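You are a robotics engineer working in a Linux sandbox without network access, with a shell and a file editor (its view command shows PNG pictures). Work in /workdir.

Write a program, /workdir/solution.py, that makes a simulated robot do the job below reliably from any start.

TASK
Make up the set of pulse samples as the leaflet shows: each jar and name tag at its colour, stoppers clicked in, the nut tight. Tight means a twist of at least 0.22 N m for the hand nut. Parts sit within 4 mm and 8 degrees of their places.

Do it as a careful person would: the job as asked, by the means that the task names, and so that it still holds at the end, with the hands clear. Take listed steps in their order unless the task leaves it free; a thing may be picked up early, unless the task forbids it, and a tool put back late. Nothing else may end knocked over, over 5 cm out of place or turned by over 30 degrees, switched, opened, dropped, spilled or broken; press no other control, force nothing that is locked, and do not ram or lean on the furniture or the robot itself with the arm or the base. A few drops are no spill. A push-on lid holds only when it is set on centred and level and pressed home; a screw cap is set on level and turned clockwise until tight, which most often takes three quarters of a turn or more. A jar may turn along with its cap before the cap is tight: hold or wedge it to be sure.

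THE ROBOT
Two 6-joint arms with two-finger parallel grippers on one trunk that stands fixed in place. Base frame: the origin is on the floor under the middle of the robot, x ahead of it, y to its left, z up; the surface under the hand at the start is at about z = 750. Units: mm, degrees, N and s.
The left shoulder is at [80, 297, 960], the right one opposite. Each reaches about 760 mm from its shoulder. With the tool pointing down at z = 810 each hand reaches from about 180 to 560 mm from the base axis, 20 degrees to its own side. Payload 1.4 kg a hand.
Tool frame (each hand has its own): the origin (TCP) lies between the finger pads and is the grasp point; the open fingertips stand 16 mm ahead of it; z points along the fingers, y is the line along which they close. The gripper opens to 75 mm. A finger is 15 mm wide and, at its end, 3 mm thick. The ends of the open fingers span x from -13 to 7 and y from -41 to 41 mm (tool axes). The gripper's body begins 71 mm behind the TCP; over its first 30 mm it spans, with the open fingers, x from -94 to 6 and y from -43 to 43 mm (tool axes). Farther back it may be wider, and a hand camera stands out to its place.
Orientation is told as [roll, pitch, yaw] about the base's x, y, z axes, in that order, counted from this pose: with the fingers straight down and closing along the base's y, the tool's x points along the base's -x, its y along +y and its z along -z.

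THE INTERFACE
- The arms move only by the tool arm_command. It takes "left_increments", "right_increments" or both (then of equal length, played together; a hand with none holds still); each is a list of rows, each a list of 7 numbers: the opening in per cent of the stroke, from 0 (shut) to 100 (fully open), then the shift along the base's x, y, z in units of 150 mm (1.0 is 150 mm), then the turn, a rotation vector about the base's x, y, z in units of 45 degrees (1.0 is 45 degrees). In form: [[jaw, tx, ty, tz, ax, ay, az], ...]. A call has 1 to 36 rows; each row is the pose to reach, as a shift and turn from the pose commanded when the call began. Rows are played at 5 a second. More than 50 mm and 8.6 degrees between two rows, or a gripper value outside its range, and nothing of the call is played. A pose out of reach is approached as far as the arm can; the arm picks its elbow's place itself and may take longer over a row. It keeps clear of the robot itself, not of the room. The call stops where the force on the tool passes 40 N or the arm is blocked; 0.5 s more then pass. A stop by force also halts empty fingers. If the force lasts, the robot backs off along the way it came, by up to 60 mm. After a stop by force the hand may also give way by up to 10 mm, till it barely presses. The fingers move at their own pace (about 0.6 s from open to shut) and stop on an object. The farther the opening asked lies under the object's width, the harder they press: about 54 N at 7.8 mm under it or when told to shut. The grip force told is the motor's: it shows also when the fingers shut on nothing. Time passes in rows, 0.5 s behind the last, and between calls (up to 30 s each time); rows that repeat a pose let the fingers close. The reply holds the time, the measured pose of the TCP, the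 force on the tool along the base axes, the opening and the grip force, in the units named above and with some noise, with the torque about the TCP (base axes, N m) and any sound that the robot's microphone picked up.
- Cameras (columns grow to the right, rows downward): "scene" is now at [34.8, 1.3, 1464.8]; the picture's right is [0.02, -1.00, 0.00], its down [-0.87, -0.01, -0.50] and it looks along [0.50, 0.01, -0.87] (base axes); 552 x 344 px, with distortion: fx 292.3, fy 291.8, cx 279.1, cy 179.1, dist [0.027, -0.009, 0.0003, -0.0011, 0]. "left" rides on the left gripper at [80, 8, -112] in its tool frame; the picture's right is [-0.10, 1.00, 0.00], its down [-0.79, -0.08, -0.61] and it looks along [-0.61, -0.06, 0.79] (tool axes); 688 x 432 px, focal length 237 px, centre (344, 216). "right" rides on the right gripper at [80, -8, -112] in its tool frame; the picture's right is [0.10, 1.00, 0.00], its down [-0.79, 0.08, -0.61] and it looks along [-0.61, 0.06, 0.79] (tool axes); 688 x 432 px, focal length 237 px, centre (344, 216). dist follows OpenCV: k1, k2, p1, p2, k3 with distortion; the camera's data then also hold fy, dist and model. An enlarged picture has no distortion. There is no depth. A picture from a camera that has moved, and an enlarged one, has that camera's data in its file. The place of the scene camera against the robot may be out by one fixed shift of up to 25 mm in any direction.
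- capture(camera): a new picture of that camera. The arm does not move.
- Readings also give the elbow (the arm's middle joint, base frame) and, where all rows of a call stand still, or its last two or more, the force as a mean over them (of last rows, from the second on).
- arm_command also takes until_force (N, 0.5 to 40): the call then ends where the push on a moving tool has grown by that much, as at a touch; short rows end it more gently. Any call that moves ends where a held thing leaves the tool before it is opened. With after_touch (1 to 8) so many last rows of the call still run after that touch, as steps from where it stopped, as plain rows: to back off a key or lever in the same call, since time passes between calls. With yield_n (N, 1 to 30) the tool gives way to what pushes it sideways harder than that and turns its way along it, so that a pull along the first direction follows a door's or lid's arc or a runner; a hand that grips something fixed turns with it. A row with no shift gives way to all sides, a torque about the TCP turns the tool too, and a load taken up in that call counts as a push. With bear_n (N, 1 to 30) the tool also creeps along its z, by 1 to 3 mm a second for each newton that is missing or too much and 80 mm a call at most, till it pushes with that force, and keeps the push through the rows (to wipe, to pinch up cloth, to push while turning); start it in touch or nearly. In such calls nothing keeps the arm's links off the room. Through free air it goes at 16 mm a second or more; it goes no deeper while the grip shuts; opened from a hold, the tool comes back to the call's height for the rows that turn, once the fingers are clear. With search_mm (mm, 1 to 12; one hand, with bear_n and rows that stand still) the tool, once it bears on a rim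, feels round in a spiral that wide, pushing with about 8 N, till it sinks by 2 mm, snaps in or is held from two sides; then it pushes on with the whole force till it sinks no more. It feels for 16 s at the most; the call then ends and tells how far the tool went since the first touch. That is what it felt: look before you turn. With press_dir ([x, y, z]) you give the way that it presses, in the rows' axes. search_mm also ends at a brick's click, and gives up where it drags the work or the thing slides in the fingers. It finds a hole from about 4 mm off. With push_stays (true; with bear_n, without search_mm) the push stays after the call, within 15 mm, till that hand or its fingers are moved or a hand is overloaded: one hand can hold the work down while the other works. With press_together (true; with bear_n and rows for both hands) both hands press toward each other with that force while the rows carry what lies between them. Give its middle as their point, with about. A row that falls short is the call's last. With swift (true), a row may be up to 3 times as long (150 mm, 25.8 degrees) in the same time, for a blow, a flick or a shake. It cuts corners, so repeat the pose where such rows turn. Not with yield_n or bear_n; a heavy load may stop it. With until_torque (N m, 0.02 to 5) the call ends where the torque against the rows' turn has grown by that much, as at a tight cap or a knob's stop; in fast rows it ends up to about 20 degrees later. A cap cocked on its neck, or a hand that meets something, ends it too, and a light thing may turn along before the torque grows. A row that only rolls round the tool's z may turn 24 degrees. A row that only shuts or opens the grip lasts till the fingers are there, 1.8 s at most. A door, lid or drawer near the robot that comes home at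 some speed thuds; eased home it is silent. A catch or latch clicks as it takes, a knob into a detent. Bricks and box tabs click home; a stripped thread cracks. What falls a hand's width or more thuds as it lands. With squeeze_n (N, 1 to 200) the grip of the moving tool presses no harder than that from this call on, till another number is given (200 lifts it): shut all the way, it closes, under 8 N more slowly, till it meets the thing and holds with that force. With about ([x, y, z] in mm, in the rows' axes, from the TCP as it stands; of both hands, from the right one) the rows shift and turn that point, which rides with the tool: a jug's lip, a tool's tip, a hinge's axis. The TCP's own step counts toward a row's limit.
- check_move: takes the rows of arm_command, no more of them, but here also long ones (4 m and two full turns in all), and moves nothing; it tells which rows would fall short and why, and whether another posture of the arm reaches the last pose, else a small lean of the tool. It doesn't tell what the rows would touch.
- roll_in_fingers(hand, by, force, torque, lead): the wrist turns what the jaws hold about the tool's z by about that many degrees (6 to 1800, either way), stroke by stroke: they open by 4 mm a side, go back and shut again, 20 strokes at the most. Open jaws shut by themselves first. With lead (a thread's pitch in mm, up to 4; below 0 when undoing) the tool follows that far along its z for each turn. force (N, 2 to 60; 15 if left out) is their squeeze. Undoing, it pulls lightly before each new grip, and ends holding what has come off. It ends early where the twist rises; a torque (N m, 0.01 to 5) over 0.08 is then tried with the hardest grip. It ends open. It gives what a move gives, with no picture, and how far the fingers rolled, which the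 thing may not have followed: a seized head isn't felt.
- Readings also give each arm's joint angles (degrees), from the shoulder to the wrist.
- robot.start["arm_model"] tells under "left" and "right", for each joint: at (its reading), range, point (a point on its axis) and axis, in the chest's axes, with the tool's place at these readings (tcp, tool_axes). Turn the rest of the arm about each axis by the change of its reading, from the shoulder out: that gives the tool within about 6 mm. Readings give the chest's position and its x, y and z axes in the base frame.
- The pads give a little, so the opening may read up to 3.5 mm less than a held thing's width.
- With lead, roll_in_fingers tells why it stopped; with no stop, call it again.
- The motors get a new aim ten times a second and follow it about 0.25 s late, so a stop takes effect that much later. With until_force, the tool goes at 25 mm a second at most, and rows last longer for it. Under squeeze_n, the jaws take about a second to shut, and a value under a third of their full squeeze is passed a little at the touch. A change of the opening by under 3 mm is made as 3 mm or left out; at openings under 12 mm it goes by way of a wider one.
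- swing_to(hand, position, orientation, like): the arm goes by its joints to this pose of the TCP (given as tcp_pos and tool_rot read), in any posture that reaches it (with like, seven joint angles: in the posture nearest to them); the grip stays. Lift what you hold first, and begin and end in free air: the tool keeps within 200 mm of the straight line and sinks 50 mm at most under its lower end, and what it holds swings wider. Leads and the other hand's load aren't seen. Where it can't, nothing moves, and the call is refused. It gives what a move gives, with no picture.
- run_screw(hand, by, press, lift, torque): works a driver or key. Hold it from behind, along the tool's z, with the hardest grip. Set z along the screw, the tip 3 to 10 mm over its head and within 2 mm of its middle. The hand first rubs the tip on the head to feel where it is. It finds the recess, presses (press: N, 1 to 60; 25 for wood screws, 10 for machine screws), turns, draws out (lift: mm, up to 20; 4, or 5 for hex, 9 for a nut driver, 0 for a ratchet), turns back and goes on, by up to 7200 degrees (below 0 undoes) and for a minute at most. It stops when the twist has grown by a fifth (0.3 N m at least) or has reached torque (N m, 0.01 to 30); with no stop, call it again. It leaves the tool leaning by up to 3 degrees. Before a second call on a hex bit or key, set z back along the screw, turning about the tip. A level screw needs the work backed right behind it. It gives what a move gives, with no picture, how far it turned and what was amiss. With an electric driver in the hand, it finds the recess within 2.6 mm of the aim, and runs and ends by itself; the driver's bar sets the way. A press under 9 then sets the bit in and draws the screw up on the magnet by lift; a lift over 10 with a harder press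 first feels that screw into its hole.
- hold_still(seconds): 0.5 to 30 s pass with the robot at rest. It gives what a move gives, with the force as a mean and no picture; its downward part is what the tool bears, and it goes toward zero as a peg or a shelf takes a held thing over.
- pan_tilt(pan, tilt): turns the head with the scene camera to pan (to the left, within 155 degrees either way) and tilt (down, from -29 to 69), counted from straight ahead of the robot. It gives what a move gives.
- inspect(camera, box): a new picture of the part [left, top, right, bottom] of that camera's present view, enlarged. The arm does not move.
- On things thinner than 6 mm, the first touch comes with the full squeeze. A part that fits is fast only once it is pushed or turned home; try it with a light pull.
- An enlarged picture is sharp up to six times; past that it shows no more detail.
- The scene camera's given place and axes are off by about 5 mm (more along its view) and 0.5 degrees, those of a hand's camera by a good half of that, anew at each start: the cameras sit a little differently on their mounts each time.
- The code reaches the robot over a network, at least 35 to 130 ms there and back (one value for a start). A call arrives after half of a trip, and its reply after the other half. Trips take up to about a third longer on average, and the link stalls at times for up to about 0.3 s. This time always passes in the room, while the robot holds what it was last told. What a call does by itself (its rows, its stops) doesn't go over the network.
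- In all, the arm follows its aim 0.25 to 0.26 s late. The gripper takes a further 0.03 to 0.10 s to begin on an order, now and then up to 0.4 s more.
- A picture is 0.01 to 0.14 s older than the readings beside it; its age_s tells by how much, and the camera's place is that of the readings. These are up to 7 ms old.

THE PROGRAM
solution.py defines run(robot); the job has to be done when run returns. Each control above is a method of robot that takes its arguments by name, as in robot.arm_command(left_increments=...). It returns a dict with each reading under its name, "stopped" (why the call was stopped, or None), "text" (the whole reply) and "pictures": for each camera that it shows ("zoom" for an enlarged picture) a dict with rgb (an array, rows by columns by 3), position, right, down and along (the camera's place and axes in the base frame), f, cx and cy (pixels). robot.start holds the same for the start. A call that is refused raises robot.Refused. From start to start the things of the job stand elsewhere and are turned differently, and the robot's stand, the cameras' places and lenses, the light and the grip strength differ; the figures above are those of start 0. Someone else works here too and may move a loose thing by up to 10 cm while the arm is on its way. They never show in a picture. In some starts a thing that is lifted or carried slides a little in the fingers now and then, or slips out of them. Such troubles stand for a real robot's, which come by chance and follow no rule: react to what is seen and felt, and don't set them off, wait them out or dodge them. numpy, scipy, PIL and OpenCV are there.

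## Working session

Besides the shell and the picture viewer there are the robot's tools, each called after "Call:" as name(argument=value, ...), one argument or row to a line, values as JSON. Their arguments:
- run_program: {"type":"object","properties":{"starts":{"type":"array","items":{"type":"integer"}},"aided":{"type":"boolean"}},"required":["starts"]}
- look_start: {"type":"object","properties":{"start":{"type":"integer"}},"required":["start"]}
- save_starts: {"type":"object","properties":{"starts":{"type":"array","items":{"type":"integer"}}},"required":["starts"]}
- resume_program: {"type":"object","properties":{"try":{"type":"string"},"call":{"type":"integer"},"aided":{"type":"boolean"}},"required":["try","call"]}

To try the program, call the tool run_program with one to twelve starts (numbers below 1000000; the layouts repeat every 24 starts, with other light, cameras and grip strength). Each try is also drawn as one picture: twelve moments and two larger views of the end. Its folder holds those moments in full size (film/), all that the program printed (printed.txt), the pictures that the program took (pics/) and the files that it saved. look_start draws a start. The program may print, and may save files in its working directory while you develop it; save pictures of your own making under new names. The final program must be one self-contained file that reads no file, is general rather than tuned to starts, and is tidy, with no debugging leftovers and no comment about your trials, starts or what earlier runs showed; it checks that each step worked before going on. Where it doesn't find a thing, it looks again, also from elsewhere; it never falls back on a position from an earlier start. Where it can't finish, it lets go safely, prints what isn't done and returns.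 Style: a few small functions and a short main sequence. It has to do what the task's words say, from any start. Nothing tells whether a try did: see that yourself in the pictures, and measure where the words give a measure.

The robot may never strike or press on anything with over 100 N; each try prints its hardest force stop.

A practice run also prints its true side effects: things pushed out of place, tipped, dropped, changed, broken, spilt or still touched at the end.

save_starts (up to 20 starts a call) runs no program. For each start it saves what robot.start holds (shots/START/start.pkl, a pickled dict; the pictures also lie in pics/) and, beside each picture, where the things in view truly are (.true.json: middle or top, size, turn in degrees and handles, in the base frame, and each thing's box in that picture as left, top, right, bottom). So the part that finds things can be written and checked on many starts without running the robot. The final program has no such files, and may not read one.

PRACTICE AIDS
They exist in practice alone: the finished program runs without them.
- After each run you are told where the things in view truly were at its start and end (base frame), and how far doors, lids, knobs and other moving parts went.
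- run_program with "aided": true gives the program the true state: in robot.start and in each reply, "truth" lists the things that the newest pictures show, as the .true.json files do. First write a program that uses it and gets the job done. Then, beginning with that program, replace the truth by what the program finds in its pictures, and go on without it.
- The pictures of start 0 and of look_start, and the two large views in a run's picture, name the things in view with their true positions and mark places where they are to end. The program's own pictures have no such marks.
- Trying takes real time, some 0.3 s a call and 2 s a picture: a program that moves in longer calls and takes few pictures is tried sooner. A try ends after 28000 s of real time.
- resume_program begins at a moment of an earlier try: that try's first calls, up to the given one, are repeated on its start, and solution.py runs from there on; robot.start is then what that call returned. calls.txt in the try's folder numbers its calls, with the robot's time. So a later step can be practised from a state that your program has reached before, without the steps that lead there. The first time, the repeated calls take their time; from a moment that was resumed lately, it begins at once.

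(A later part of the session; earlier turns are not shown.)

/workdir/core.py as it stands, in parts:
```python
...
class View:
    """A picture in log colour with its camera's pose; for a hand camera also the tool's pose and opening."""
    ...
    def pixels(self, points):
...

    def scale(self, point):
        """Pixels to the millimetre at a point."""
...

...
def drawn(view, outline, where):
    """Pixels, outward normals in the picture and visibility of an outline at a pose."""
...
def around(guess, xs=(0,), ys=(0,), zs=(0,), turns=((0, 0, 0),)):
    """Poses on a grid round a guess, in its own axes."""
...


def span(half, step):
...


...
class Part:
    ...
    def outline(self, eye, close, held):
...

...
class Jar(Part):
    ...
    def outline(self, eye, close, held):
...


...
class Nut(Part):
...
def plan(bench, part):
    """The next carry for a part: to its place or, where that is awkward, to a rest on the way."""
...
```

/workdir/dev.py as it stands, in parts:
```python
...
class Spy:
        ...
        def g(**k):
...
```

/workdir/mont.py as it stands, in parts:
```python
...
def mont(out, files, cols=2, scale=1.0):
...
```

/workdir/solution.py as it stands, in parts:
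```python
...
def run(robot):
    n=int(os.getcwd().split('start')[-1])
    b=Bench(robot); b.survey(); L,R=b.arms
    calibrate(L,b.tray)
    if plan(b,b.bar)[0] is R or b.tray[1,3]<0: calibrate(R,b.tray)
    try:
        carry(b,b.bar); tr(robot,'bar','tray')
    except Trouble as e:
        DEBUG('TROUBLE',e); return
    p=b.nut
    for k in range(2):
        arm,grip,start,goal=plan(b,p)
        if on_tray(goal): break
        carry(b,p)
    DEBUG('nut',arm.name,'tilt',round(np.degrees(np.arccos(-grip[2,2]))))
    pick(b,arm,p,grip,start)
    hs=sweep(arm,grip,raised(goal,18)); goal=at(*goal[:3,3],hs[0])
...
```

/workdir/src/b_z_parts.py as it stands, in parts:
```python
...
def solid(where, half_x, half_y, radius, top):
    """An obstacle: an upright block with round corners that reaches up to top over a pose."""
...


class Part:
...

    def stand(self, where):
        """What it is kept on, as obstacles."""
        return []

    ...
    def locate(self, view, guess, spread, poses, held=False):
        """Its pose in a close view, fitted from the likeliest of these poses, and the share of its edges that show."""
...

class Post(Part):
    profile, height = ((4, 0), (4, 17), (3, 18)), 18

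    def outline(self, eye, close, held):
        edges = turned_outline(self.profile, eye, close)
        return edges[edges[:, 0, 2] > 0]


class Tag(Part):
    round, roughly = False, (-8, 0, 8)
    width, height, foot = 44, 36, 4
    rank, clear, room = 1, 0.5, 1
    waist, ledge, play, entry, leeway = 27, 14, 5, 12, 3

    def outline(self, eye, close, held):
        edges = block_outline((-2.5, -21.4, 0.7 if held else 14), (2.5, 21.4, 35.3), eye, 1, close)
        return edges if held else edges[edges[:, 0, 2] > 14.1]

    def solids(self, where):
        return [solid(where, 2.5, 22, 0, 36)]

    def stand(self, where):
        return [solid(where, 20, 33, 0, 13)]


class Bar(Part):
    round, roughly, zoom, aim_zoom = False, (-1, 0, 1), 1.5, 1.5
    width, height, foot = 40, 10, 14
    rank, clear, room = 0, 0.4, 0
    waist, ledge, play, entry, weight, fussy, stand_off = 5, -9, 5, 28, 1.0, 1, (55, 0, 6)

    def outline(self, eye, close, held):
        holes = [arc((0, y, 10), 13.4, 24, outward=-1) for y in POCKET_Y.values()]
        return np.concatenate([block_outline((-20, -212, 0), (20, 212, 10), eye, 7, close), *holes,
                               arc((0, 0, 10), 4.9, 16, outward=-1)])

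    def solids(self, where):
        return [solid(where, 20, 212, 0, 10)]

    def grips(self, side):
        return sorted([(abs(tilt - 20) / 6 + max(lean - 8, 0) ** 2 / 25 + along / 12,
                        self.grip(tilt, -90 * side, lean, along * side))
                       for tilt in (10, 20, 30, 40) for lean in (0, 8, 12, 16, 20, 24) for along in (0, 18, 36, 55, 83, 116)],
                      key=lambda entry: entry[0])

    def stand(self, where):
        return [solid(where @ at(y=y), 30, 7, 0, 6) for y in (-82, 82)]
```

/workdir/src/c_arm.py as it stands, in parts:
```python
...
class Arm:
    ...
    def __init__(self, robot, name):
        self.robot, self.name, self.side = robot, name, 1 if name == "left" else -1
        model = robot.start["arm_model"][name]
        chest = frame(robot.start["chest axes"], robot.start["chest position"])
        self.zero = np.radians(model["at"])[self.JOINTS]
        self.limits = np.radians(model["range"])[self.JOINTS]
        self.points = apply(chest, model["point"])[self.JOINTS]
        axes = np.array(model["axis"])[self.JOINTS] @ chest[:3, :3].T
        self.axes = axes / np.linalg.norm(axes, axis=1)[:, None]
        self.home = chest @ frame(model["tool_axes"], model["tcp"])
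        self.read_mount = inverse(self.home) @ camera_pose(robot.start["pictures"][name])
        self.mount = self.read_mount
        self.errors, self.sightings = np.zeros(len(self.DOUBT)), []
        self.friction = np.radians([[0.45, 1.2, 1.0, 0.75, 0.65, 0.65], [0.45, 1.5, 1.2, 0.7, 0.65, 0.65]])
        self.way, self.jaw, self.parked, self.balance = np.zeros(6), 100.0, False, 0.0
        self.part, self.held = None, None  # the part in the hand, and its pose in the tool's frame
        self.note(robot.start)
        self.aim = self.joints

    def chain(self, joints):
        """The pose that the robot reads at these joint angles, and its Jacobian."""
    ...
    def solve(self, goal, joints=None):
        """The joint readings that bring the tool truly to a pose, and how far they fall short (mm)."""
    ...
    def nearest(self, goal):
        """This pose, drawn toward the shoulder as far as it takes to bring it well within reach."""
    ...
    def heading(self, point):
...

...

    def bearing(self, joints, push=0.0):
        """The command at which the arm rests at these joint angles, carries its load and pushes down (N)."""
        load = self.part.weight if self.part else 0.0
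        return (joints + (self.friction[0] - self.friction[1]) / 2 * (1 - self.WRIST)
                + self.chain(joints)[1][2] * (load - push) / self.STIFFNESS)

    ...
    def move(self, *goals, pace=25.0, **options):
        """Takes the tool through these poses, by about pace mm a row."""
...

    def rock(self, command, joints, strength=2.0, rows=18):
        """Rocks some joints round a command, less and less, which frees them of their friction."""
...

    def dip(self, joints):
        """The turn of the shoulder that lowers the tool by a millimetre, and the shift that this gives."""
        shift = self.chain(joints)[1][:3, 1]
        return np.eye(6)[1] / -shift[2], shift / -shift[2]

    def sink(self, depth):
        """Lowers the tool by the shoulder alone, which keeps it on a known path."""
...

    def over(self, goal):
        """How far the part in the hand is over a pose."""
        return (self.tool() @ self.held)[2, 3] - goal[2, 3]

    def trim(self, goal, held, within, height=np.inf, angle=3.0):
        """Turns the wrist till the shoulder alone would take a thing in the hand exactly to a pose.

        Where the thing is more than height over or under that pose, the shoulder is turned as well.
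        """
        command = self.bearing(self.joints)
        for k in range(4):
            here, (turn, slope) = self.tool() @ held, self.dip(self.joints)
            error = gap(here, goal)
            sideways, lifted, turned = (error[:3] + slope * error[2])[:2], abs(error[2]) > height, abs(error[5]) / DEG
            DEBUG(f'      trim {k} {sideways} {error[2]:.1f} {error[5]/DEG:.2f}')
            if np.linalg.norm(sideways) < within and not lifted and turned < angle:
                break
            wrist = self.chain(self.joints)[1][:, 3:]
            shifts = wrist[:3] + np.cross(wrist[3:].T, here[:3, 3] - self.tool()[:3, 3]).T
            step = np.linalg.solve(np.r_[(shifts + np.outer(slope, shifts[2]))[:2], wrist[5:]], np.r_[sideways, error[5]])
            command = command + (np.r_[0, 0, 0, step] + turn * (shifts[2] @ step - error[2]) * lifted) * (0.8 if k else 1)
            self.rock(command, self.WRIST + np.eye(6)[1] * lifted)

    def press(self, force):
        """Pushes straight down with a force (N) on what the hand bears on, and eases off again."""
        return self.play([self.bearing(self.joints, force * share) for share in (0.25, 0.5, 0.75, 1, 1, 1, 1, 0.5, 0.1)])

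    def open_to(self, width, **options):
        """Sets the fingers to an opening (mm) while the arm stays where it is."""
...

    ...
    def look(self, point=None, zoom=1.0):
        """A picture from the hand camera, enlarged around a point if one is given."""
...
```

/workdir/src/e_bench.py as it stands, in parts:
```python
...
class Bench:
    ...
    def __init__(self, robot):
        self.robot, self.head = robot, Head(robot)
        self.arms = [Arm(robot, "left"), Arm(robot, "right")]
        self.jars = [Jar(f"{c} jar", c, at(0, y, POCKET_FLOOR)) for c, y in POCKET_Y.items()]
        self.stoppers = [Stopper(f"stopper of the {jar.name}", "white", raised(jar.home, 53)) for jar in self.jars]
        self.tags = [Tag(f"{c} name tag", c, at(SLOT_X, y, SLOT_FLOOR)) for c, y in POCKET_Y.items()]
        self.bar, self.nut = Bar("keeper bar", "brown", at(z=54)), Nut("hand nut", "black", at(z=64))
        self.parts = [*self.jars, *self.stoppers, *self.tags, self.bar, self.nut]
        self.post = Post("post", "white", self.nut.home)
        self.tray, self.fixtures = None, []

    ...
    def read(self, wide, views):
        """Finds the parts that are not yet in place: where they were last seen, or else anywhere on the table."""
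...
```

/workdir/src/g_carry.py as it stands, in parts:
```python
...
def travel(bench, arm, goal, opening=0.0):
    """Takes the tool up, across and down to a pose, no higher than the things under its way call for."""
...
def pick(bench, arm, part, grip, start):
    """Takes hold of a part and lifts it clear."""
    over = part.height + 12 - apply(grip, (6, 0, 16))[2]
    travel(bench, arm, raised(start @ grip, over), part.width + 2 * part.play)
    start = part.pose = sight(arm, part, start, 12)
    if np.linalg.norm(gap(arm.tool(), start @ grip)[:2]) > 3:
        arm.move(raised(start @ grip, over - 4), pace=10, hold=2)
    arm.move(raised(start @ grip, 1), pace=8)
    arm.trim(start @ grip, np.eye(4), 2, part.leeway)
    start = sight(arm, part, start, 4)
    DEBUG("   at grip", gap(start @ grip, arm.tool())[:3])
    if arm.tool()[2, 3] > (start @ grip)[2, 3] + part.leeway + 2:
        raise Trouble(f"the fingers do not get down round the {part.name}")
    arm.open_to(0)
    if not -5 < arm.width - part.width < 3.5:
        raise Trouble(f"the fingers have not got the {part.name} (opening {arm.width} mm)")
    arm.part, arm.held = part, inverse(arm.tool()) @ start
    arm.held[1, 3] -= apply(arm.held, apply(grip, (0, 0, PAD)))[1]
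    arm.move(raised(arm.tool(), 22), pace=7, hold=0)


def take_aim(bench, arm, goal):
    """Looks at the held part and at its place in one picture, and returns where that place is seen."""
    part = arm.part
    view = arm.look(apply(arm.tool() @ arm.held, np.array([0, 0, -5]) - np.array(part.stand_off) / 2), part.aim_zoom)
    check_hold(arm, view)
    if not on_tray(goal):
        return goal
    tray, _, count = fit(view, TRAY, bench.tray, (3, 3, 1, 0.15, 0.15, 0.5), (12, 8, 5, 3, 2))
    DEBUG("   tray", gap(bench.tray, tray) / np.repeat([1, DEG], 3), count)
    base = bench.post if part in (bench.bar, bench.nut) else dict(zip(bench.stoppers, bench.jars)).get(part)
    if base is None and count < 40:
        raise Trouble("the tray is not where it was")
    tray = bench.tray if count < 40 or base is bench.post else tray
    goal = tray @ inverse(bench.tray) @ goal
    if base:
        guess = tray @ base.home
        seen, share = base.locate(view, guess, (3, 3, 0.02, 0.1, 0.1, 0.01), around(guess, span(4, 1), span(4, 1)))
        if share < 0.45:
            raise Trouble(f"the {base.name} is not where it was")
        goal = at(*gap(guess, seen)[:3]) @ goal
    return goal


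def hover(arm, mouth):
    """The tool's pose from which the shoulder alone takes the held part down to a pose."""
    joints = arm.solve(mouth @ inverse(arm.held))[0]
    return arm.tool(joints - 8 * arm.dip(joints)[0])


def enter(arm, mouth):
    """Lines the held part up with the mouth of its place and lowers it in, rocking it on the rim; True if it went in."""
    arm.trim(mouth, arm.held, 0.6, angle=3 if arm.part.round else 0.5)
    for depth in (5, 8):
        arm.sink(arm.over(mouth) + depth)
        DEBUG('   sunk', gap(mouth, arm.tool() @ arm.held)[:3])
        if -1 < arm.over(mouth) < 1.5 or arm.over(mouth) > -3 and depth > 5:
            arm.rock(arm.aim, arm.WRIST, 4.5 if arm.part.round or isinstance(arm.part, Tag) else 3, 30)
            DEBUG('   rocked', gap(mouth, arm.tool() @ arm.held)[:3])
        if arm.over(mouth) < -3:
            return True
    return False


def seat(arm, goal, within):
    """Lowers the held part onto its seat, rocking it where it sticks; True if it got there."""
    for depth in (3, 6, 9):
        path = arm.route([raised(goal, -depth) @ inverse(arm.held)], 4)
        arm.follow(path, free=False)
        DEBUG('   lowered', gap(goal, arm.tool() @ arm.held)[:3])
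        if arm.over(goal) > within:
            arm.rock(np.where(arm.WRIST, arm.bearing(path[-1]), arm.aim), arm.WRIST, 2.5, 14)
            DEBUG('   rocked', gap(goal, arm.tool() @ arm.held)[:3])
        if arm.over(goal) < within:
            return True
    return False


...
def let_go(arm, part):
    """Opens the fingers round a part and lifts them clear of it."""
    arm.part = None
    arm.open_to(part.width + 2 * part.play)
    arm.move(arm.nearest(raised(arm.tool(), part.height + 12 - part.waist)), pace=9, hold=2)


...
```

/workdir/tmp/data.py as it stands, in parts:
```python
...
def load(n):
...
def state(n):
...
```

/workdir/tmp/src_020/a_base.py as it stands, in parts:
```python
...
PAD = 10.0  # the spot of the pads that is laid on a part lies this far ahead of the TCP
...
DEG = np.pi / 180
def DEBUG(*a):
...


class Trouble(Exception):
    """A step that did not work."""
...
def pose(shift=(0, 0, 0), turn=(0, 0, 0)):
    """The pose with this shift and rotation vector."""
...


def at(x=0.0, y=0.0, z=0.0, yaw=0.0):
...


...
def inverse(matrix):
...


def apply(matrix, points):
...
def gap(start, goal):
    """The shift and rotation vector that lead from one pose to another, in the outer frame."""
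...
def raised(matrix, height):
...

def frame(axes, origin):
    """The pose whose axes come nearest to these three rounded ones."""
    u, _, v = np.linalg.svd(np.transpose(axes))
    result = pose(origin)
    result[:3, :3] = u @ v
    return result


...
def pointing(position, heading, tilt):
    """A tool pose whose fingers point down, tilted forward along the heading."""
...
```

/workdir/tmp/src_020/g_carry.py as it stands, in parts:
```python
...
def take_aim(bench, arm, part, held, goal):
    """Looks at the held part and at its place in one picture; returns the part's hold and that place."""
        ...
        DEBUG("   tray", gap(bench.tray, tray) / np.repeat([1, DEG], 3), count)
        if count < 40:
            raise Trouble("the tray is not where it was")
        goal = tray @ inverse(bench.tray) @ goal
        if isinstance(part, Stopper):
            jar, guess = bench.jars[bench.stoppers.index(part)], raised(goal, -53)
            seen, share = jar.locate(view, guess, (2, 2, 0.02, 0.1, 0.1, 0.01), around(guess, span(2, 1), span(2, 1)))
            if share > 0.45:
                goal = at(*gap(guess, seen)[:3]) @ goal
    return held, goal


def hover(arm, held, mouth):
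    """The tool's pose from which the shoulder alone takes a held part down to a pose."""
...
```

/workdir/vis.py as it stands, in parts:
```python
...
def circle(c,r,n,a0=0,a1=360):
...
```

View /workdir/tmp/m.png

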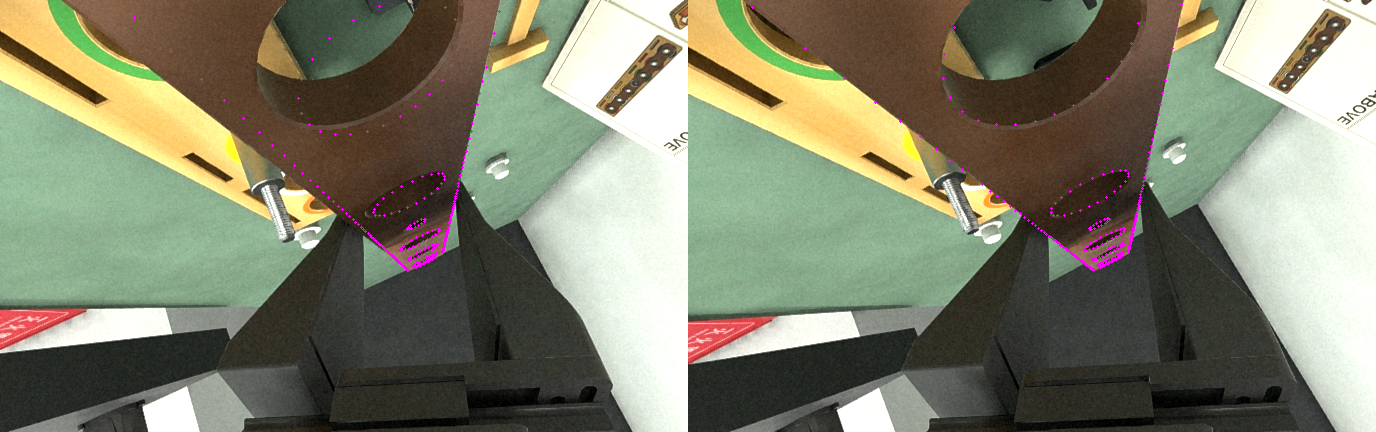

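```bash
cd /workdir && grep -H "left the tool" runs/*/log.txt | cut -c1-160; grep -c "held " runs/018*/log.txt; python3 - <<'EOF'
import pickle,numpy as np
np.set_printoptions(precision=2,suppress=True,linewidth=200)
LOG,F=pickle.load(open('runs/021_start3/log.pkl','rb'))
for k,f,kw,r in LOG[-3:]:
    print(k,f,r.get('time'),r.get('left_tcp_pos'),r.get('left_force'),r.get('left_grasp_force'),len(kw.get('left_increments',[])))
print(LOG[-1][3]['text'][:400])
print(np.array(LOG[-1][2]['left_increments'])*[1,150,150,150,45,45,45])
EOF
ls runs/021_start3/film
```

```text
runs/021_start3/log.txt:   [78] arm_command stopped=stopped in row 9 (left hand): the held thing left the tool; the commanded pose is now the measured one []
runs/021_start3/log.txt:TROUBLE a move of the left arm fell short: stopped in row 9 (left hand): the held thing left the tool; the commanded pose is now the mea
runs/018_start0/log.txt:19
runs/018_start12/log.txt:31
runs/018_start5/log.txt:29
runs/018_start6/log.txt:31
76 arm_command 202.6 [511.2, 53.7, 890.8] [-7.0, 1.7, -0.7] 55.1 20
77 inspect None None None None 0
78 arm_command 205.5 [465.6, 48.5, 889.3] [-0.8, 0.7, -1.5] 43.8 14
time: 205.5
left_tcp_pos: [465.6, 48.5, 889.3]
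left_tool_rot: [36.2, -37.9, -113.4]
left_force: [-0.8, 0.7, -1.5]
left_wrist_torque: [-0.03, -0.02, -0.02]
left_width: 0.0
left_grasp_force: 43.8
left_joint angles: [26.8, 19.7, 0.0, 116.0, 0.2, 62.6, -62.5]
left_elbow: [157.1, 250.9, 1209.0]
right_tcp_pos: [60.1, -501.5, 988.9]
right_tool_rot: [-0.1, 0.2, -84.6]
right_force: [0.1, -0.1, 0.3]
right_w
[[  0.    -7.85  -2.36  14.37  -0.59  -1.99   1.02]
 [  0.   -12.67  -2.75  13.65  -0.64  -1.96   1.02]
 [  0.   -18.61  -3.23  12.77  -0.7   -1.92   1.01]
 [  0.   -25.37  -3.78  11.78  -0.76  -1.87   1.01]
 [  0.   -32.55  -4.36  10.73  -0.83  -1.83   1.  ]
 [  0.   -39.73  -4.95   9.69  -0.91  -1.78   1.  ]
 [  0.   -46.49  -5.51   8.71  -0.98  -1.73   0.99]
 [  0.   -52.44  -6.01   7.85  -1.04  -1.69   0.98]
 [  0.   -57.27  -6.41   7.16  -1.09  -1.66   0.98]
 [  0.   -60.79  -6.7    6.66  -1.13  -1.63   0.98]
 [  0.   -60.79  -6.7    6.66  -1.13  -1.63   0.98]
 [  0.   -60.79  -6.7    6.66  -1.13  -1.63   0.98]
 [  0.   -60.79  -6.7    6.66  -1.13  -1.63   0.98]
 [  0.   -60.79  -6.7    6.66  -1.13  -1.63   0.98]]
00_0s.png
01_4s.png
02_32s.png
03_46s.png
04_59s.png
05_72s.png
06_96s.png
07_116s.png
08_132s.png
09_149s.png
10_182s.png
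11_206s.png
```

```bash
cd /workdir && python3 - <<'EOF'
def sub(f,a,b,n=1):
    s=open(f).read(); assert s.count(a)>=1,(f,a); open(f,'w').write(s.replace(a,b) if n==0 else s.replace(a,b,n))
def cut(f,a,b,new):
    s=open(f).read(); i=s.index(a); j=s.index(b,i); open(f,'w').write(s[:i]+new+s[j:])
P='src/b_z_parts.py'
cut(P,'class Post','class Tag','')
sub(P,"(-1, 0, 1), 1.5, 1.5","(-1, 0, 1), 1.2, 1.1")
cut(P,"        return sorted([(abs(tilt - 20) / 6","    def stand(self, where):\n        return [solid(where @ at(y=y)",'''        return sorted([(tilt ** 2 / 250 + lean / 8 + max(lean - 14, 0) * 1.5 + along / 25,
                        self.grip(tilt, -90 * side, lean, along * side))
                       for tilt in (0, 10, 20, 30) for lean in (0, 8, 11, 14, 17, 20, 23)
                       for along in (0, 25, 50, 83, 116, 149)], key=lambda entry: entry[0])

''')
sub('src/e_bench.py','''        self.post = Post("post", "white", self.nut.home)\n''','')
sub('src/a_base.py','''def frame(axes''','''def withdrawn(tool, height):
    """A tool pose raised within the plane of its fingers, so that they keep clear of what lies between them."""
    way = np.array([0, 0, 1]) - tool[2, 1] * tool[:3, 1]
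    return pose(way * height / way[2]) @ tool


def frame(axes''')
A='src/c_arm.py'
sub(A,"self.part, self.held = None, None  #","self.part, self.held = None, np.eye(4)  #")
sub(A,'''    def bearing(self''','''    def shifts(self, joints):
        """How the turn of each joint shifts the part in the hand, or else the tool."""
        tool, jacobian = self.chain(joints)
        return jacobian[:3] + np.cross(jacobian[3:].T, tool[:3, :3] @ self.held[:3, 3]).T

    def bearing(self''')
sub(A,"+ self.chain(joints)[1][2] * (load - push)","+ self.shifts(joints)[2] * (load - push)")
sub(A,"shift = self.chain(joints)[1][:3, 1]","shift = self.shifts(joints)[:, 1]")
cut(A,"    def trim(self","    def press(self",'''    def miss(self, goal):
        """The shift (x, y) and turn by which the shoulder alone would miss a pose with the held part or the tool."""
        error = gap(self.tool() @ self.held, goal)
        return np.r_[(error[:3] + self.dip(self.joints)[1] * error[2])[:2], error[5]]

    def nudge(self, miss):
        """The turns of the wrist that make up for a miss, with that of the shoulder that keeps the height."""
        shifts, (turn, slope) = self.shifts(self.joints)[:, 3:], self.dip(self.joints)
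        step = np.linalg.solve(np.r_[(shifts + np.outer(slope, shifts[2]))[:2], self.chain(self.joints)[1][5:, 3:]], miss)
        return np.r_[0, 0, 0, step] + turn * (shifts[2] @ step)

    def trim(self, goal, within, height=np.inf, angle=3.0):
        """Turns the wrist till the miss of a pose is small; the shoulder too, where it is over or under by height."""
        command = self.bearing(self.joints)
        for k in range(4):
            miss, over = self.miss(goal), self.over(goal)
            DEBUG(f'      trim {k} {miss[:2]} {over:.1f} {miss[2]/DEG:.2f}')
            if np.linalg.norm(miss[:2]) < within and abs(over) < height and abs(miss[2]) < angle * DEG:
                break
            joints = self.WRIST + np.eye(6)[1] * (abs(over) > height)
            command = command + (self.nudge(miss) + self.dip(self.joints)[0] * over) * joints * (0.8 if k else 1)
            self.rock(command, joints)

''')
sub(A,'"""How far the part in the hand is over a pose."""','"""How far the held part, or else the tool, is over a pose."""')
G='src/g_carry.py'
sub(G,"travel(bench, arm, raised(start @ grip, over), part.width","travel(bench, arm, withdrawn(start @ grip, over), part.width")
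sub(G,'''    if np.linalg.norm(gap(arm.tool(), start @ grip)[:2]) > 3:
        arm.move(raised(start @ grip, over - 4), pace=10, hold=2)
    arm.move(raised(start @ grip, 1), pace=8)
    arm.trim(start @ grip, np.eye(4), 2, part.leeway)''','''    if np.linalg.norm(gap(arm.tool(), withdrawn(start @ grip, over))[:2]) > 3:
        arm.move(withdrawn(start @ grip, over - 4), pace=10, hold=2)
    arm.move(withdrawn(start @ grip, 1), pace=8)
    arm.trim(start @ grip, 2, part.leeway)''')
sub(G,"if arm.tool()[2, 3] > (start @ grip)[2, 3] + part.leeway + 2:","if arm.over(start @ grip) > part.leeway + 2:")
cut(G,"    base = bench.post if","def hover",'''    if count < 40:
        raise Trouble("the tray is not where it was")
    goal = tray @ inverse(bench.tray) @ goal
    if isinstance(part, Stopper):
        jar, guess = bench.jars[bench.stoppers.index(part)], raised(goal, -53)
        seen, share = jar.locate(view, guess, (2, 2, 0.02, 0.1, 0.1, 0.01), around(guess, span(2, 1), span(2, 1)))
        if share > 0.45:
            goal = at(*gap(guess, seen)[:3]) @ goal
    return goal


''')
cut(G,"    arm.trim(mouth, arm.held, 0.6","def seat",'''    arm.trim(mouth, 0.6, angle=3 if arm.part.round else 0.5)
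    arm.sink(arm.over(mouth) + 6)
    DEBUG('   sunk', gap(mouth, arm.tool() @ arm.held)[:3], arm.miss(mouth)[:2])
    command = arm.aim + (arm.bearing(arm.joints, 2) - arm.bearing(arm.joints)) * arm.WRIST
    for _ in range(3):
        if arm.over(mouth) < -3:
            break
        arm.rock(command, arm.WRIST, 3.5, 24)
        DEBUG('   rocked', gap(mouth, arm.tool() @ arm.held)[:3], arm.miss(mouth)[:2])
        command = command + arm.nudge(arm.miss(mouth)) + arm.dip(arm.joints)[0]
    return arm.over(mouth) < -3


''')
sub(G,'''    arm.part = None
    arm.open_to(part.width + 2 * part.play)
    arm.move(arm.nearest(raised(arm.tool(), part.height + 12 - part.waist)), pace=9, hold=2)''','''    arm.part, arm.held = None, np.eye(4)
    arm.open_to(part.width + 2 * part.play)
    arm.move(arm.nearest(withdrawn(arm.tool(), part.height + 12 - part.waist)), pace=9, hold=2)''')
s=open('solution.py').read()
s=s[:s.index("    p=b.nut\n")]+'''    p=b.nut; arm=L; views=[]
    h=arm.heading(p.pose[:3,3])
    for dx,dy,dz,t in ((0,0,110,45),(-20,60,90,40),(-20,-60,90,40),(-60,0,60,35),(0,0,45,42),(0,0,190,45)):
        goal=arm.nearest(pointing(apply(at(*p.pose[:3,3],h),(dx,dy,dz)),h,t*DEG))
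        travel(b,arm,goal,46); v=arm.look(apply(p.pose,(0,0,8)),4); views.append((v.lens,v.camera,v.tool,v.opening,arm.balance,p.pose))
    pickle.dump(views,open('nut.pkl','wb'))
    arm,grip,start,goal=plan(b,p)
    travel(b,arm,withdrawn(start@grip,25),46); arm.move(start@grip,pace=8); arm.trim(start@grip,1,1.5); arm.look(apply(p.pose,(0,0,8)),2)
    arm.open_to(0); DEBUG('nut width',arm.width); arm.look(apply(p.pose,(0,0,8)),2)
'''
s=s.replace("DEBUG('TROUBLE',e); return","DEBUG('TROUBLE',e); return")
open('solution.py','w').write(s)
EOF
./build.sh; cd tmp; cat > bp.py <<'EOF'
from data import *
for n in map(int,sys.argv[1:]):
    b=state(n); p=b.bar
    for q in b.jars+b.stoppers+b.tags: q.pose=b.tray@q.home
    try: arm,g,st,goal=plan(b,p)
    except Trouble: print(n,'FAIL'); continue
    print(n,p.pose[:2,3].round(),arm.name,'lean %.0f tilt %.0f along %.0f'%(abs(np.degrees(np.arcsin(g[2,1]))),abs(np.degrees(np.arcsin(g[1,2]))),apply(g,(0,0,PAD))[1]),flush=True)
EOF
(python3 bp.py 24 25 26 27 28 29 30 31 32 33 34 35 > a.txt &  python3 bp.py 36 37 38 39 40 41 42 43 44 45 46 47 > b.txt; wait); cat a.txt b.txt
```

```text
24 [623.  29.] left lean 14 tilt 20 along 149
25 [623.  13.] left lean 14 tilt 20 along 149
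26 [625.  29.] left lean 14 tilt 10 along 149
27 [659.  21.] right lean 20 tilt 30 along -149
28 [620. 132.] left lean 14 tilt 20 along 0
29 [625. -14.] left lean 14 tilt 20 along 149
30 [643. -24.] right lean 14 tilt 30 along -149
31 [620.   2.] right lean 14 tilt 20 along -149
32 [621. -32.] right lean 14 tilt 10 along -149
33 [636. -50.] left lean 14 tilt 30 along 149
34 [635.  55.] left lean 17 tilt 10 along 149
35 [649.  66.] left lean 14 tilt 30 along 149
36 [626. -84.] right lean 14 tilt 10 along -149
37 [ 605. -190.] right lean 14 tilt 0 along 0
38 [622.  20.] left lean 14 tilt 20 along 149
39 [619. 143.] left lean 14 tilt 20 along 0
40 [616.  34.] left lean 14 tilt 10 along 149
41 [660.   8.] right lean 17 tilt 30 along -149
42 [614.  16.] left lean 14 tilt 10 along 149
43 [637.  30.] left lean 14 tilt 20 along 149
44 [638. -33.] right lean 14 tilt 30 along -149
45 [603. -81.] right lean 14 tilt 20 along 0
46 [642.  84.] left lean 14 tilt 20 along 149
47 [613.  22.] left lean 14 tilt 10 along 149
```

Call:
run_program(
  starts=[2,3,5,6],
)

```text
start 2: the program ran to its end; ended at 182 s after 82 calls; force stops 0; side effects: sample nut is still touched; picture: runs/022_start2/film.png
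truly, at the start (base frame, mm): black sample jar middle [486.0, 386.0, 781.0], turned -95.0 degrees; black name tag middle [545.0, 86.0, 772.0], turned -90.0 degrees; red sample jar middle [344.0, 157.0, 781.0], turned -127.0 degrees; red name tag middle [559.0, -167.0, 772.0], turned -84.0 degrees; green sample jar middle [408.0, 316.0, 781.0], turned -152.0 degrees; green name tag middle [545.0, 152.0, 772.0], turned -90.0 degrees; yellow sample jar middle [415.0, 392.0, 781.0], turned 156.0 degrees; yellow name tag middle [545.0, 218.0, 772.0], turned -90.0 degrees; white sample jar middle [312.0, 387.0, 781.0], turned 34.0 degrees; white name tag middle [546.0, -35.0, 772.0], turned -84.0 degrees; orange sample jar middle [514.0, 455.0, 781.0], turned -160.0 degrees; orange name tag middle [552.0, -101.0, 772.0], turned -84.0 degrees; keeper bar middle [629.0, 19.0, 769.0], turned -88.0 degrees; small stopper middle [360.0, -326.0, 765.0], turned 166.0 degrees; small stopper middle [314.0, -449.0, 765.0], turned 53.0 degrees; small stopper middle [385.0, -248.0, 765.0], turned 76.0 degrees
truly, at the end (base frame, mm): black sample jar middle [486.0, 386.0, 781.0], turned -95.0 degrees; black name tag middle [545.0, 86.0, 772.0], turned -90.0 degrees; red sample jar middle [344.0, 157.0, 781.0], turned -127.0 degrees; red name tag middle [559.0, -167.0, 772.0], turned -84.0 degrees; green sample jar middle [408.0, 316.0, 781.0], turned -152.0 degrees; green name tag middle [545.0, 152.0, 772.0], turned -90.0 degrees; yellow sample jar middle [415.0, 392.0, 781.0], turned 156.0 degrees; yellow name tag middle [545.0, 218.0, 772.0], turned -90.0 degrees; white sample jar middle [312.0, 387.0, 781.0], turned 34.0 degrees; white name tag middle [546.0, -35.0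, 772.0], turned -84.0 degrees; orange sample jar middle [514.0, 455.0, 781.0], turned -160.0 degrees; orange name tag middle [552.0, -101.0, 772.0], turned -84.0 degrees; keeper bar middle [461.0, 30.0, 829.0], turned -90.0 degrees; small stopper middle [360.0, -326.0, 765.0], turned 166.0 degrees; small stopper middle [314.0, -449.0, 765.0], turned 53.0 degrees; small stopper middle [385.0, -248.0, 765.0], turned 76.0 degrees
real 236s calls 82

start 3: the program ran to its end; ended at 148 s after 73 calls; force stops 0; side effects: sample nut is still touched; picture: runs/022_start3/film.png
truly, at the start (base frame, mm): black sample jar middle [504.0, 417.0, 781.0], turned 171.0 degrees; black name tag middle [556.0, 69.0, 772.0], turned -84.0 degrees; red sample jar middle [297.0, 254.0, 781.0], turned 33.0 degrees; red name tag middle [542.0, -185.0, 772.0], turned -91.0 degrees; green sample jar middle [480.0, 343.0, 781.0], turned -167.0 degrees; green name tag middle [550.0, 135.0, 772.0], turned -84.0 degrees; yellow sample jar middle [615.0, 443.0, 781.0], turned -89.0 degrees; yellow name tag middle [543.0, 200.0, 772.0], turned -84.0 degrees; white sample jar middle [391.0, 414.0, 781.0], turned -23.0 degrees; white name tag middle [545.0, -53.0, 772.0], turned -91.0 degrees; orange sample jar middle [302.0, 422.0, 781.0], turned 147.0 degrees; orange name tag middle [544.0, -119.0, 772.0], turned -91.0 degrees; keeper bar middle [654.0, 24.0, 769.0], turned -92.0 degrees; small stopper middle [401.0, -238.0, 765.0], turned 10.0 degrees; small stopper middle [403.0, -422.0, 765.0], turned -85.0 degrees; small stopper middle [485.0, -330.0, 765.0], turned 67.0 degrees
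truly, at the end (base frame, mm): black sample jar middle [504.0, 417.0, 781.0], turned 171.0 degrees; black name tag middle [556.0, 69.0, 772.0], turned -84.0 degrees; red sample jar middle [297.0, 254.0, 781.0], turned 33.0 degrees; red name tag middle [542.0, -185.0, 772.0], turned -91.0 degrees; green sample jar middle [480.0, 343.0, 781.0], turned -167.0 degrees; green name tag middle [550.0, 135.0, 772.0], turned -84.0 degrees; yellow sample jar middle [615.0, 443.0, 781.0], turned -89.0 degrees; yellow name tag middle [543.0, 200.0, 772.0], turned -84.0 degrees; white sample jar middle [391.0, 414.0, 781.0], turned -23.0 degrees; white name tag middle [545.0, -53.0, 772.0], turned -91.0 degrees; orange sample jar middle [302.0, 422.0, 781.0], turned 147.0 degrees; orange name tag middle [544.0, -119.0, 772.0], turned -91.0 degrees; keeper bar middle [461.0, 29.0, 829.0], turned -90.0 degrees; small stopper middle [401.0, -238.0, 765.0], turned 10.0 degrees; small stopper middle [403.0, -422.0, 765.0], turned -85.0 degrees; small stopper middle [485.0, -330.0, 765.0], turned 67.0 degrees
real 195s calls 73

start 5: the program ran to its end; ended at 185 s after 93 calls; force stops 0; side effects: sample nut is still touched; picture: runs/022_start5/film.png
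truly, at the start (base frame, mm): black sample jar middle [495.0, 351.0, 781.0], turned -167.0 degrees; black name tag middle [545.0, 19.0, 772.0], turned -87.0 degrees; red sample jar middle [217.0, 179.0, 781.0], turned -129.0 degrees; red name tag middle [559.0, -224.0, 772.0], turned -87.0 degrees; green sample jar middle [494.0, 274.0, 781.0], turned -174.0 degrees; green name tag middle [542.0, 84.0, 772.0], turned -87.0 degrees; yellow sample jar middle [460.0, 473.0, 781.0], turned 62.0 degrees; yellow name tag middle [538.0, 150.0, 772.0], turned -87.0 degrees; white sample jar middle [417.0, 300.0, 781.0], turned -133.0 degrees; white name tag middle [552.0, -92.0, 772.0], turned -87.0 degrees; orange sample jar middle [279.0, 380.0, 781.0], turned -7.0 degrees; orange name tag middle [555.0, -158.0, 772.0], turned -87.0 degrees; keeper bar middle [626.0, -27.0, 769.0], turned -87.0 degrees; small stopper middle [593.0, -309.0, 765.0], turned -139.0 degrees; small stopper middle [429.0, -372.0, 765.0], turned 109.0 degrees; small stopper middle [366.0, -315.0, 765.0], turned 72.0 degrees
truly, at the end (base frame, mm): black sample jar middle [495.0, 351.0, 781.0], turned -167.0 degrees; black name tag middle [545.0, 19.0, 772.0], turned -87.0 degrees; red sample jar middle [217.0, 179.0, 781.0], turned -129.0 degrees; red name tag middle [559.0, -224.0, 772.0], turned -87.0 degrees; green sample jar middle [505.0, 280.0, 781.0], turned -177.0 degrees; green name tag middle [542.0, 84.0, 772.0], turned -87.0 degrees; yellow sample jar middle [460.0, 473.0, 781.0], turned 62.0 degrees; yellow name tag middle [538.0, 150.0, 772.0], turned -87.0 degrees; white sample jar middle [417.0, 300.0, 781.0], turned -133.0 degrees; white name tag middle [552.0, -92.0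, 772.0], turned -87.0 degrees; orange sample jar middle [279.0, 380.0, 781.0], turned -7.0 degrees; orange name tag middle [555.0, -158.0, 772.0], turned -87.0 degrees; keeper bar middle [460.0, -21.0, 829.0], turned -90.0 degrees; small stopper middle [593.0, -309.0, 765.0], turned -139.0 degrees; small stopper middle [429.0, -372.0, 765.0], turned 109.0 degrees; small stopper middle [366.0, -315.0, 765.0], turned 72.0 degrees
real 224s calls 93

start 6: the program ran to its end; ended at 201 s after 99 calls; force stops 0; side effects: sample nut is still touched; picture: runs/022_start6/film.png
truly, at the start (base frame, mm): black sample jar middle [534.0, 375.0, 781.0], turned -5.0 degrees; black name tag middle [547.0, 91.0, 772.0], turned -93.0 degrees; red sample jar middle [301.0, 219.0, 781.0], turned -96.0 degrees; red name tag middle [556.0, -177.0, 772.0], turned -91.0 degrees; green sample jar middle [464.0, 323.0, 781.0], turned -76.0 degrees; green name tag middle [551.0, 157.0, 772.0], turned -93.0 degrees; yellow sample jar middle [648.0, 483.0, 781.0], turned 111.0 degrees; yellow name tag middle [555.0, 223.0, 772.0], turned -93.0 degrees; white sample jar middle [385.0, 318.0, 781.0], turned -30.0 degrees; white name tag middle [559.0, -45.0, 772.0], turned -91.0 degrees; orange sample jar middle [391.0, 494.0, 781.0], turned 162.0 degrees; orange name tag middle [557.0, -111.0, 772.0], turned -91.0 degrees; keeper bar middle [645.0, -9.0, 769.0], turned -93.0 degrees; small stopper middle [312.0, -299.0, 765.0], turned -76.0 degrees; small stopper middle [445.0, -523.0, 765.0], turned -112.0 degrees; small stopper middle [554.0, -282.0, 765.0], turned -125.0 degrees
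truly, at the end (base frame, mm): black sample jar middle [534.0, 375.0, 781.0], turned -5.0 degrees; black name tag middle [547.0, 91.0, 772.0], turned -93.0 degrees; red sample jar middle [301.0, 219.0, 781.0], turned -96.0 degrees; red name tag middle [556.0, -177.0, 772.0], turned -91.0 degrees; green sample jar middle [464.0, 323.0, 781.0], turned -76.0 degrees; green name tag middle [551.0, 157.0, 772.0], turned -93.0 degrees; yellow sample jar middle [648.0, 483.0, 781.0], turned 111.0 degrees; yellow name tag middle [555.0, 223.0, 772.0], turned -93.0 degrees; white sample jar middle [385.0, 318.0, 781.0], turned -30.0 degrees; white name tag middle [559.0, -45.0, 772.0], turned -91.0 degrees; orange sample jar middle [391.0, 494.0, 781.0], turned 162.0 degrees; orange name tag middle [557.0, -111.0, 772.0], turned -91.0 degrees; keeper bar middle [461.0, 31.0, 829.0], turned -90.0 degrees; small stopper middle [312.0, -299.0, 765.0], turned -76.0 degrees; small stopper middle [445.0, -523.0, 765.0], turned -112.0 degrees; small stopper middle [554.0, -282.0, 765.0], turned -125.0 degrees
real 257s calls 99
```

```bash
cd /workdir && for n in 2 3 5 6; do echo == $n; cat runs/022_start$n/log.txt | cut -c1-200; done
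```

```text
== 2
keeper bar left tilt 24 [616.99  15.63 763.26] -> [448.67  25.86 823.5 ]
   [35] see keeper bar: 0.98 d[ 1.84 -0.52 -0.81] r[-0.13  0.01  0.01]
      trim 0 [1.59 0.58] 3.6 0.05
      trim 1 [0.03 1.19] -0.9 0.05
   [38] see keeper bar: 0.88 d[-0.7  -1.45  0.1 ] r[-0.1   0.03 -0.19]
   at grip [ 0.99  0.79 -1.05]
   [42] held keeper bar: 0.89 d[ 0.04 -0.75 -1.76] r[0.73 0.06 0.07]
   tray [ 0.79 -1.67  1.42 -0.18 -0.01 -0.14] 341
   hover error [-54.34  -3.13  -4.46] [-1.07 -0.4  -0.31]
      trim 0 [0.05 0.29] 7.3 -0.12
   sunk [ 1.14 -1.8  -0.93] [-1.35  1.86]
   rocked [ 1.18 -2.48 -1.24] [-1.47  2.56]
   rocked [ 0.33 -1.68 -2.72] [-0.97  1.86]
   rocked [ 0.43  0.1  -3.55] [-1.28  0.14]
   lowered [ 6.14 -5.83  9.72]
   rocked [ 5.79 -6.86  8.95]
   lowered [ 6.74 -5.94  7.24]
   rocked [ 6.57 -5.89  6.81]
   lowered [ 6.15 -7.06  5.46]
   rocked [ 6.16 -7.7   3.83]
   [55] held keeper bar: 0.22 d[-0.16 -0.56 -0.78] r[ 0.22 -0.02 -0.08]
   [55] held keeper bar: 0.93 d[-5.   -0.03 23.9 ] r[-9.53  1.54 -2.07]
   tray [ 0.73 -1.08  0.6  -0.19  0.02 -0.08] 334
   hover error [-56.29   2.38  -4.89] [ 9.79 -1.17  2.37]
      trim 0 [-1.13 -1.54] 6.0 -0.11
      trim 1 [-1.16 -0.4 ] 7.2 -0.20
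      trim 2 [ 0.23 -0.19] 6.7 -0.04
   sunk [-0.82  0.49 -4.49] [-0.24 -0.11]
   lowered [ 0.12 -0.62 -1.52]
   [63] see keeper bar: 0.87 d[ 1.16 -0.02 -0.54] r[ 0.11 -0.04 -0.12]
   rests [ 1.16 -0.02 -0.54]
      trim 0 [-0.7  -0.04] 1.5 -0.02
      trim 1 [ 0.58 -0.91] -0.7 -0.03
      trim 2 [ 0.49 -0.  ] -0.5 0.05
nut width 34.6
== 3
keeper bar left tilt 22 [659.01  37.82 763.08] -> [466.58  42.68 823.5 ]
   [35] see keeper bar: 0.81 d[ 2.42  0.02 -0.99] r[ 0.06 -0.    0.05]
      trim 0 [ 1.76 -0.16] 2.5 0.11
      trim 1 [0.32 1.61] -2.0 0.05
      trim 2 [ 1.11 -1.88] -2.0 -0.04
      trim 3 [-0.8   0.85] 0.5 0.12
   [41] see keeper bar: 0.87 d[-0.03 -2.17  0.55] r[-0.11  0.01 -0.2 ]
   at grip [-0.12  1.2   0.11]
   [45] held keeper bar: 0.86 d[ 0.41 -0.23 -0.49] r[-0.04 -0.01  0.13]
   tray [ 0.91 -0.57  1.34 -0.01 -0.02 -0.07] 337
   hover error [-54.84  -2.6   -4.56] [-0.25 -0.13 -0.41]
      trim 0 [-1.27 -1.79] 8.1 -0.22
      trim 1 [-0.81  0.08] 9.1 -0.16
      trim 2 [-1.22 -0.25] 8.8 -0.21
      trim 3 [-0.02  0.29] 9.0 -0.02
   sunk [-0.57  0.05 -6.68] [-0.86  0.54]
   lowered [ 0.32 -1.32 -0.43]
   [54] see keeper bar: 0.82 d[ 0.51 -0.96 -1.49] r[ 0.   -0.01 -0.  ]
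   rests [ 0.51 -0.96 -1.49]
      trim 0 [0.31 0.46] 1.8 0.16
      trim 1 [-0.04  1.57] -2.6 0.10
      trim 2 [-0.43 -0.23] -1.5 0.03
nut width 34.7
== 5
keeper bar left tilt 33 [640.15 -26.33 763.27] -> [475.03 -20.4  823.5 ]
   [56] see keeper bar: 0.93 d[ 1.77 -1.23 -1.47] r[-0.08  0.05 -0.  ]
      trim 0 [2.94 0.56] 2.9 0.06
      trim 1 [0.66 0.44] -2.9 0.09
      trim 2 [ 0.14 -0.54] -1.0 0.05
   [61] see keeper bar: 0.89 d[ 0.06 -0.87 -0.1 ] r[-0.06  0.05 -0.08]
   at grip [-0.95  2.46 -0.84]
   [65] held keeper bar: 0.94 d[ 0.37 -0.48  0.  ] r[0.18 0.04 0.25]
   tray [-0.63 -1.05  1.42 -0.17  0.13 -0.17] 317
   hover error [-56.21  -3.72  -3.4 ] [-0.44 -0.33 -0.64]
      trim 0 [-0.36  0.6 ] 6.6 -0.11
      trim 1 [-2.58 -1.25] 6.4 -0.48
      trim 2 [-0.3 -0.1] 6.7 0.07
   sunk [ 0.86  0.45 -2.88] [-1.5  -0.17]
   rocked [ 1.16  1.8  -6.57] [-2.66 -1.15]
   lowered [ 1.01  0.6  -1.52]
   [74] see keeper bar: 0.87 d[ 0.33 -0.88 -1.7 ] r[-0.04  0.04 -0.04]
   rests [ 0.33 -0.88 -1.69]
      trim 0 [ 1.02 -0.47] 1.1 -0.07
      trim 1 [-0.08 -0.05] 1.7 -0.13
      trim 2 [-0.18  0.35] -1.1 0.01
nut width 34.6
== 6
keeper bar right tilt 33 [646.82 -10.68 763.19] -> [463.03  28.02 823.5 ]
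   [56] see keeper bar: 0.93 d[1.81 0.82 0.15] r[0.09 0.01 0.12]
      trim 0 [0.84 1.49] 3.0 -0.03
      trim 1 [-0.59 -0.65] -2.0 -0.01
      trim 2 [-0.79  0.36] -2.0 -0.06
      trim 3 [ 0.88 -0.81] 1.8 -0.04
   [63] see keeper bar: 0.95 d[-0.23  0.41  1.3 ] r[0.06 0.02 0.25]
   at grip [-1.73 -2.02 -3.95]
   [67] held keeper bar: 0.94 d[1.41 0.27 0.71] r[-0.04  0.05 -0.78]
   tray [-0.36  1.66  1.85  0.26 -0.13  0.23] 261
   hover error [-55.64   2.15  -3.17] [ 0.4  -0.73  1.17]
      trim 0 [-0.66 -0.54] 7.9 0.23
      trim 1 [-0.71  0.1 ] 7.0 0.05
      trim 2 [-0.33  0.31] 7.0 -0.03
   sunk [-0.42 -1.12 -6.25] [-0.75  0.63]
   lowered [ 0.06  0.64 -1.15]
   [75] see keeper bar: 0.87 d[ 0.26  0.42 -1.05] r[-0.07  0.02  0.26]
   rests [ 0.26  0.42 -1.05]
      trim 0 [-0.77  1.04] 2.5 0.14
      trim 1 [-0.95  1.23] -1.1 0.16
      trim 2 [ 0.37 -0.08] -1.6 0.10
      trim 3 [0.45 0.81] -3.5 -0.12
nut width 34.7
```

```bash
cd /workdir/tmp && cat > nutdim.py <<'EOF'
from data import *
from scipy.optimize import least_squares
S={n:[View(l,c,bal,t,o) for l,c,t,o,bal,p in pickle.load(open(f'/workdir/runs/022_start{n}/nut.pkl','rb'))] for n in (2,3,5,6)}
P0={n:pickle.load(open(f'/workdir/runs/022_start{n}/nut.pkl','rb'))[0][5] for n in S}
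p=Nut('n','black',np.eye(4))
def model(d): p.profile=((9,0),(9,d[1]),(d[0],d[1]),(d[0],d[2]-0.8),(d[0]-0.9,d[2]))
d=np.array([17.4,4,15.5]); model(d)
for n,V in S.items():
    # triangulate from free fits
    A=np.zeros((3,3)); b=np.zeros(3); out=[]
    for v in V:
        w,s=p.locate(v,P0[n],(8,8,5,.1,.1,.01),around(P0[n],span(8,2),span(8,2),span(4,2)))
        out.append((w,s)); c=apply(w,(0,0,10)); r=(c-v.eye)/np.linalg.norm(c-v.eye); M=np.eye(3)-np.outer(r,r); A+=M; b+=M@c
    c=np.linalg.solve(A,b)-[0,0,10]
    print(n,'tri',c,'scene',P0[n][:3,3],[(round(s,2),round(w[2,3],1)) for w,s in out])
    if n in (2,6):
        ims=globals().setdefault('ims',[])
        for v,(w,s) in list(zip(V,out))[::2]:
            c2=v.pixels(apply(w,(0,0,8))); size=400; k=size/(2*22*v.scale(w[:3,3])); M=np.array([[k,0,size/2-k*c2[0]],[0,k,size/2-k*c2[1]]])
            o=np.clip((cv2.warpAffine(v.lens['rgb'][...,::-1],M,(size,size),flags=cv2.INTER_CUBIC)/255.)**0.6*330,0,255).astype(np.uint8)
            px,_,seen=drawn(v,p.outline(apply(inverse(w),v.eye),True,False),w)
            for q in px*k+M[:,2]: cv2.circle(o,tuple(int(round(x*8)) for x in q),8,(255,0,255),-1,cv2.LINE_AA,3)
            ims.append(o[::-1,::-1].copy())
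mont('m.png',ims,3,1)
EOF
python3 nutdim.py
```

```text
2 tri [574.19 284.89 749.74] scene [576.24 285.82 750.01] [(np.float64(0.65), np.float64(752.7)), (np.float64(0.69), np.float64(752.2)), (np.float64(0.67), np.float64(752.6)), (np.float64(0.5), np.float64(748.0)), (np.float64(0.48), np.float64(749.3)), (0.0, np.float64(750.0))]
3 tri [582.82 291.89 749.8 ] scene [581.36 291.83 749.99] [(np.float64(0.6), np.float64(747.5)), (np.float64(0.69), np.float64(751.9)), (np.float64(0.74), np.float64(752.1)), (np.float64(0.55), np.float64(749.9)), (np.float64(0.51), np.float64(752.0)), (0.0, np.float64(750.0))]
5 tri [571.19 250.85 749.04] scene [571.79 252.97 750.01] [(np.float64(0.45), np.float64(746.6)), (np.float64(0.49), np.float64(750.7)), (np.float64(0.7), np.float64(751.5)), (np.float64(0.33), np.float64(748.7)), (np.float64(0.28), np.float64(749.4)), (0.0, np.float64(750.0))]
6 tri [699.2  300.98 750.03] scene [701.29 299.43 750.01] [(np.float64(0.59), np.float64(753.2)), (np.float64(0.67), np.float64(752.7)), (np.float64(0.61), np.float64(747.9)), (np.float64(0.62), np.float64(752.7)), (np.float64(0.56), np.float64(751.4)), (0.0, np.float64(750.0))]
```

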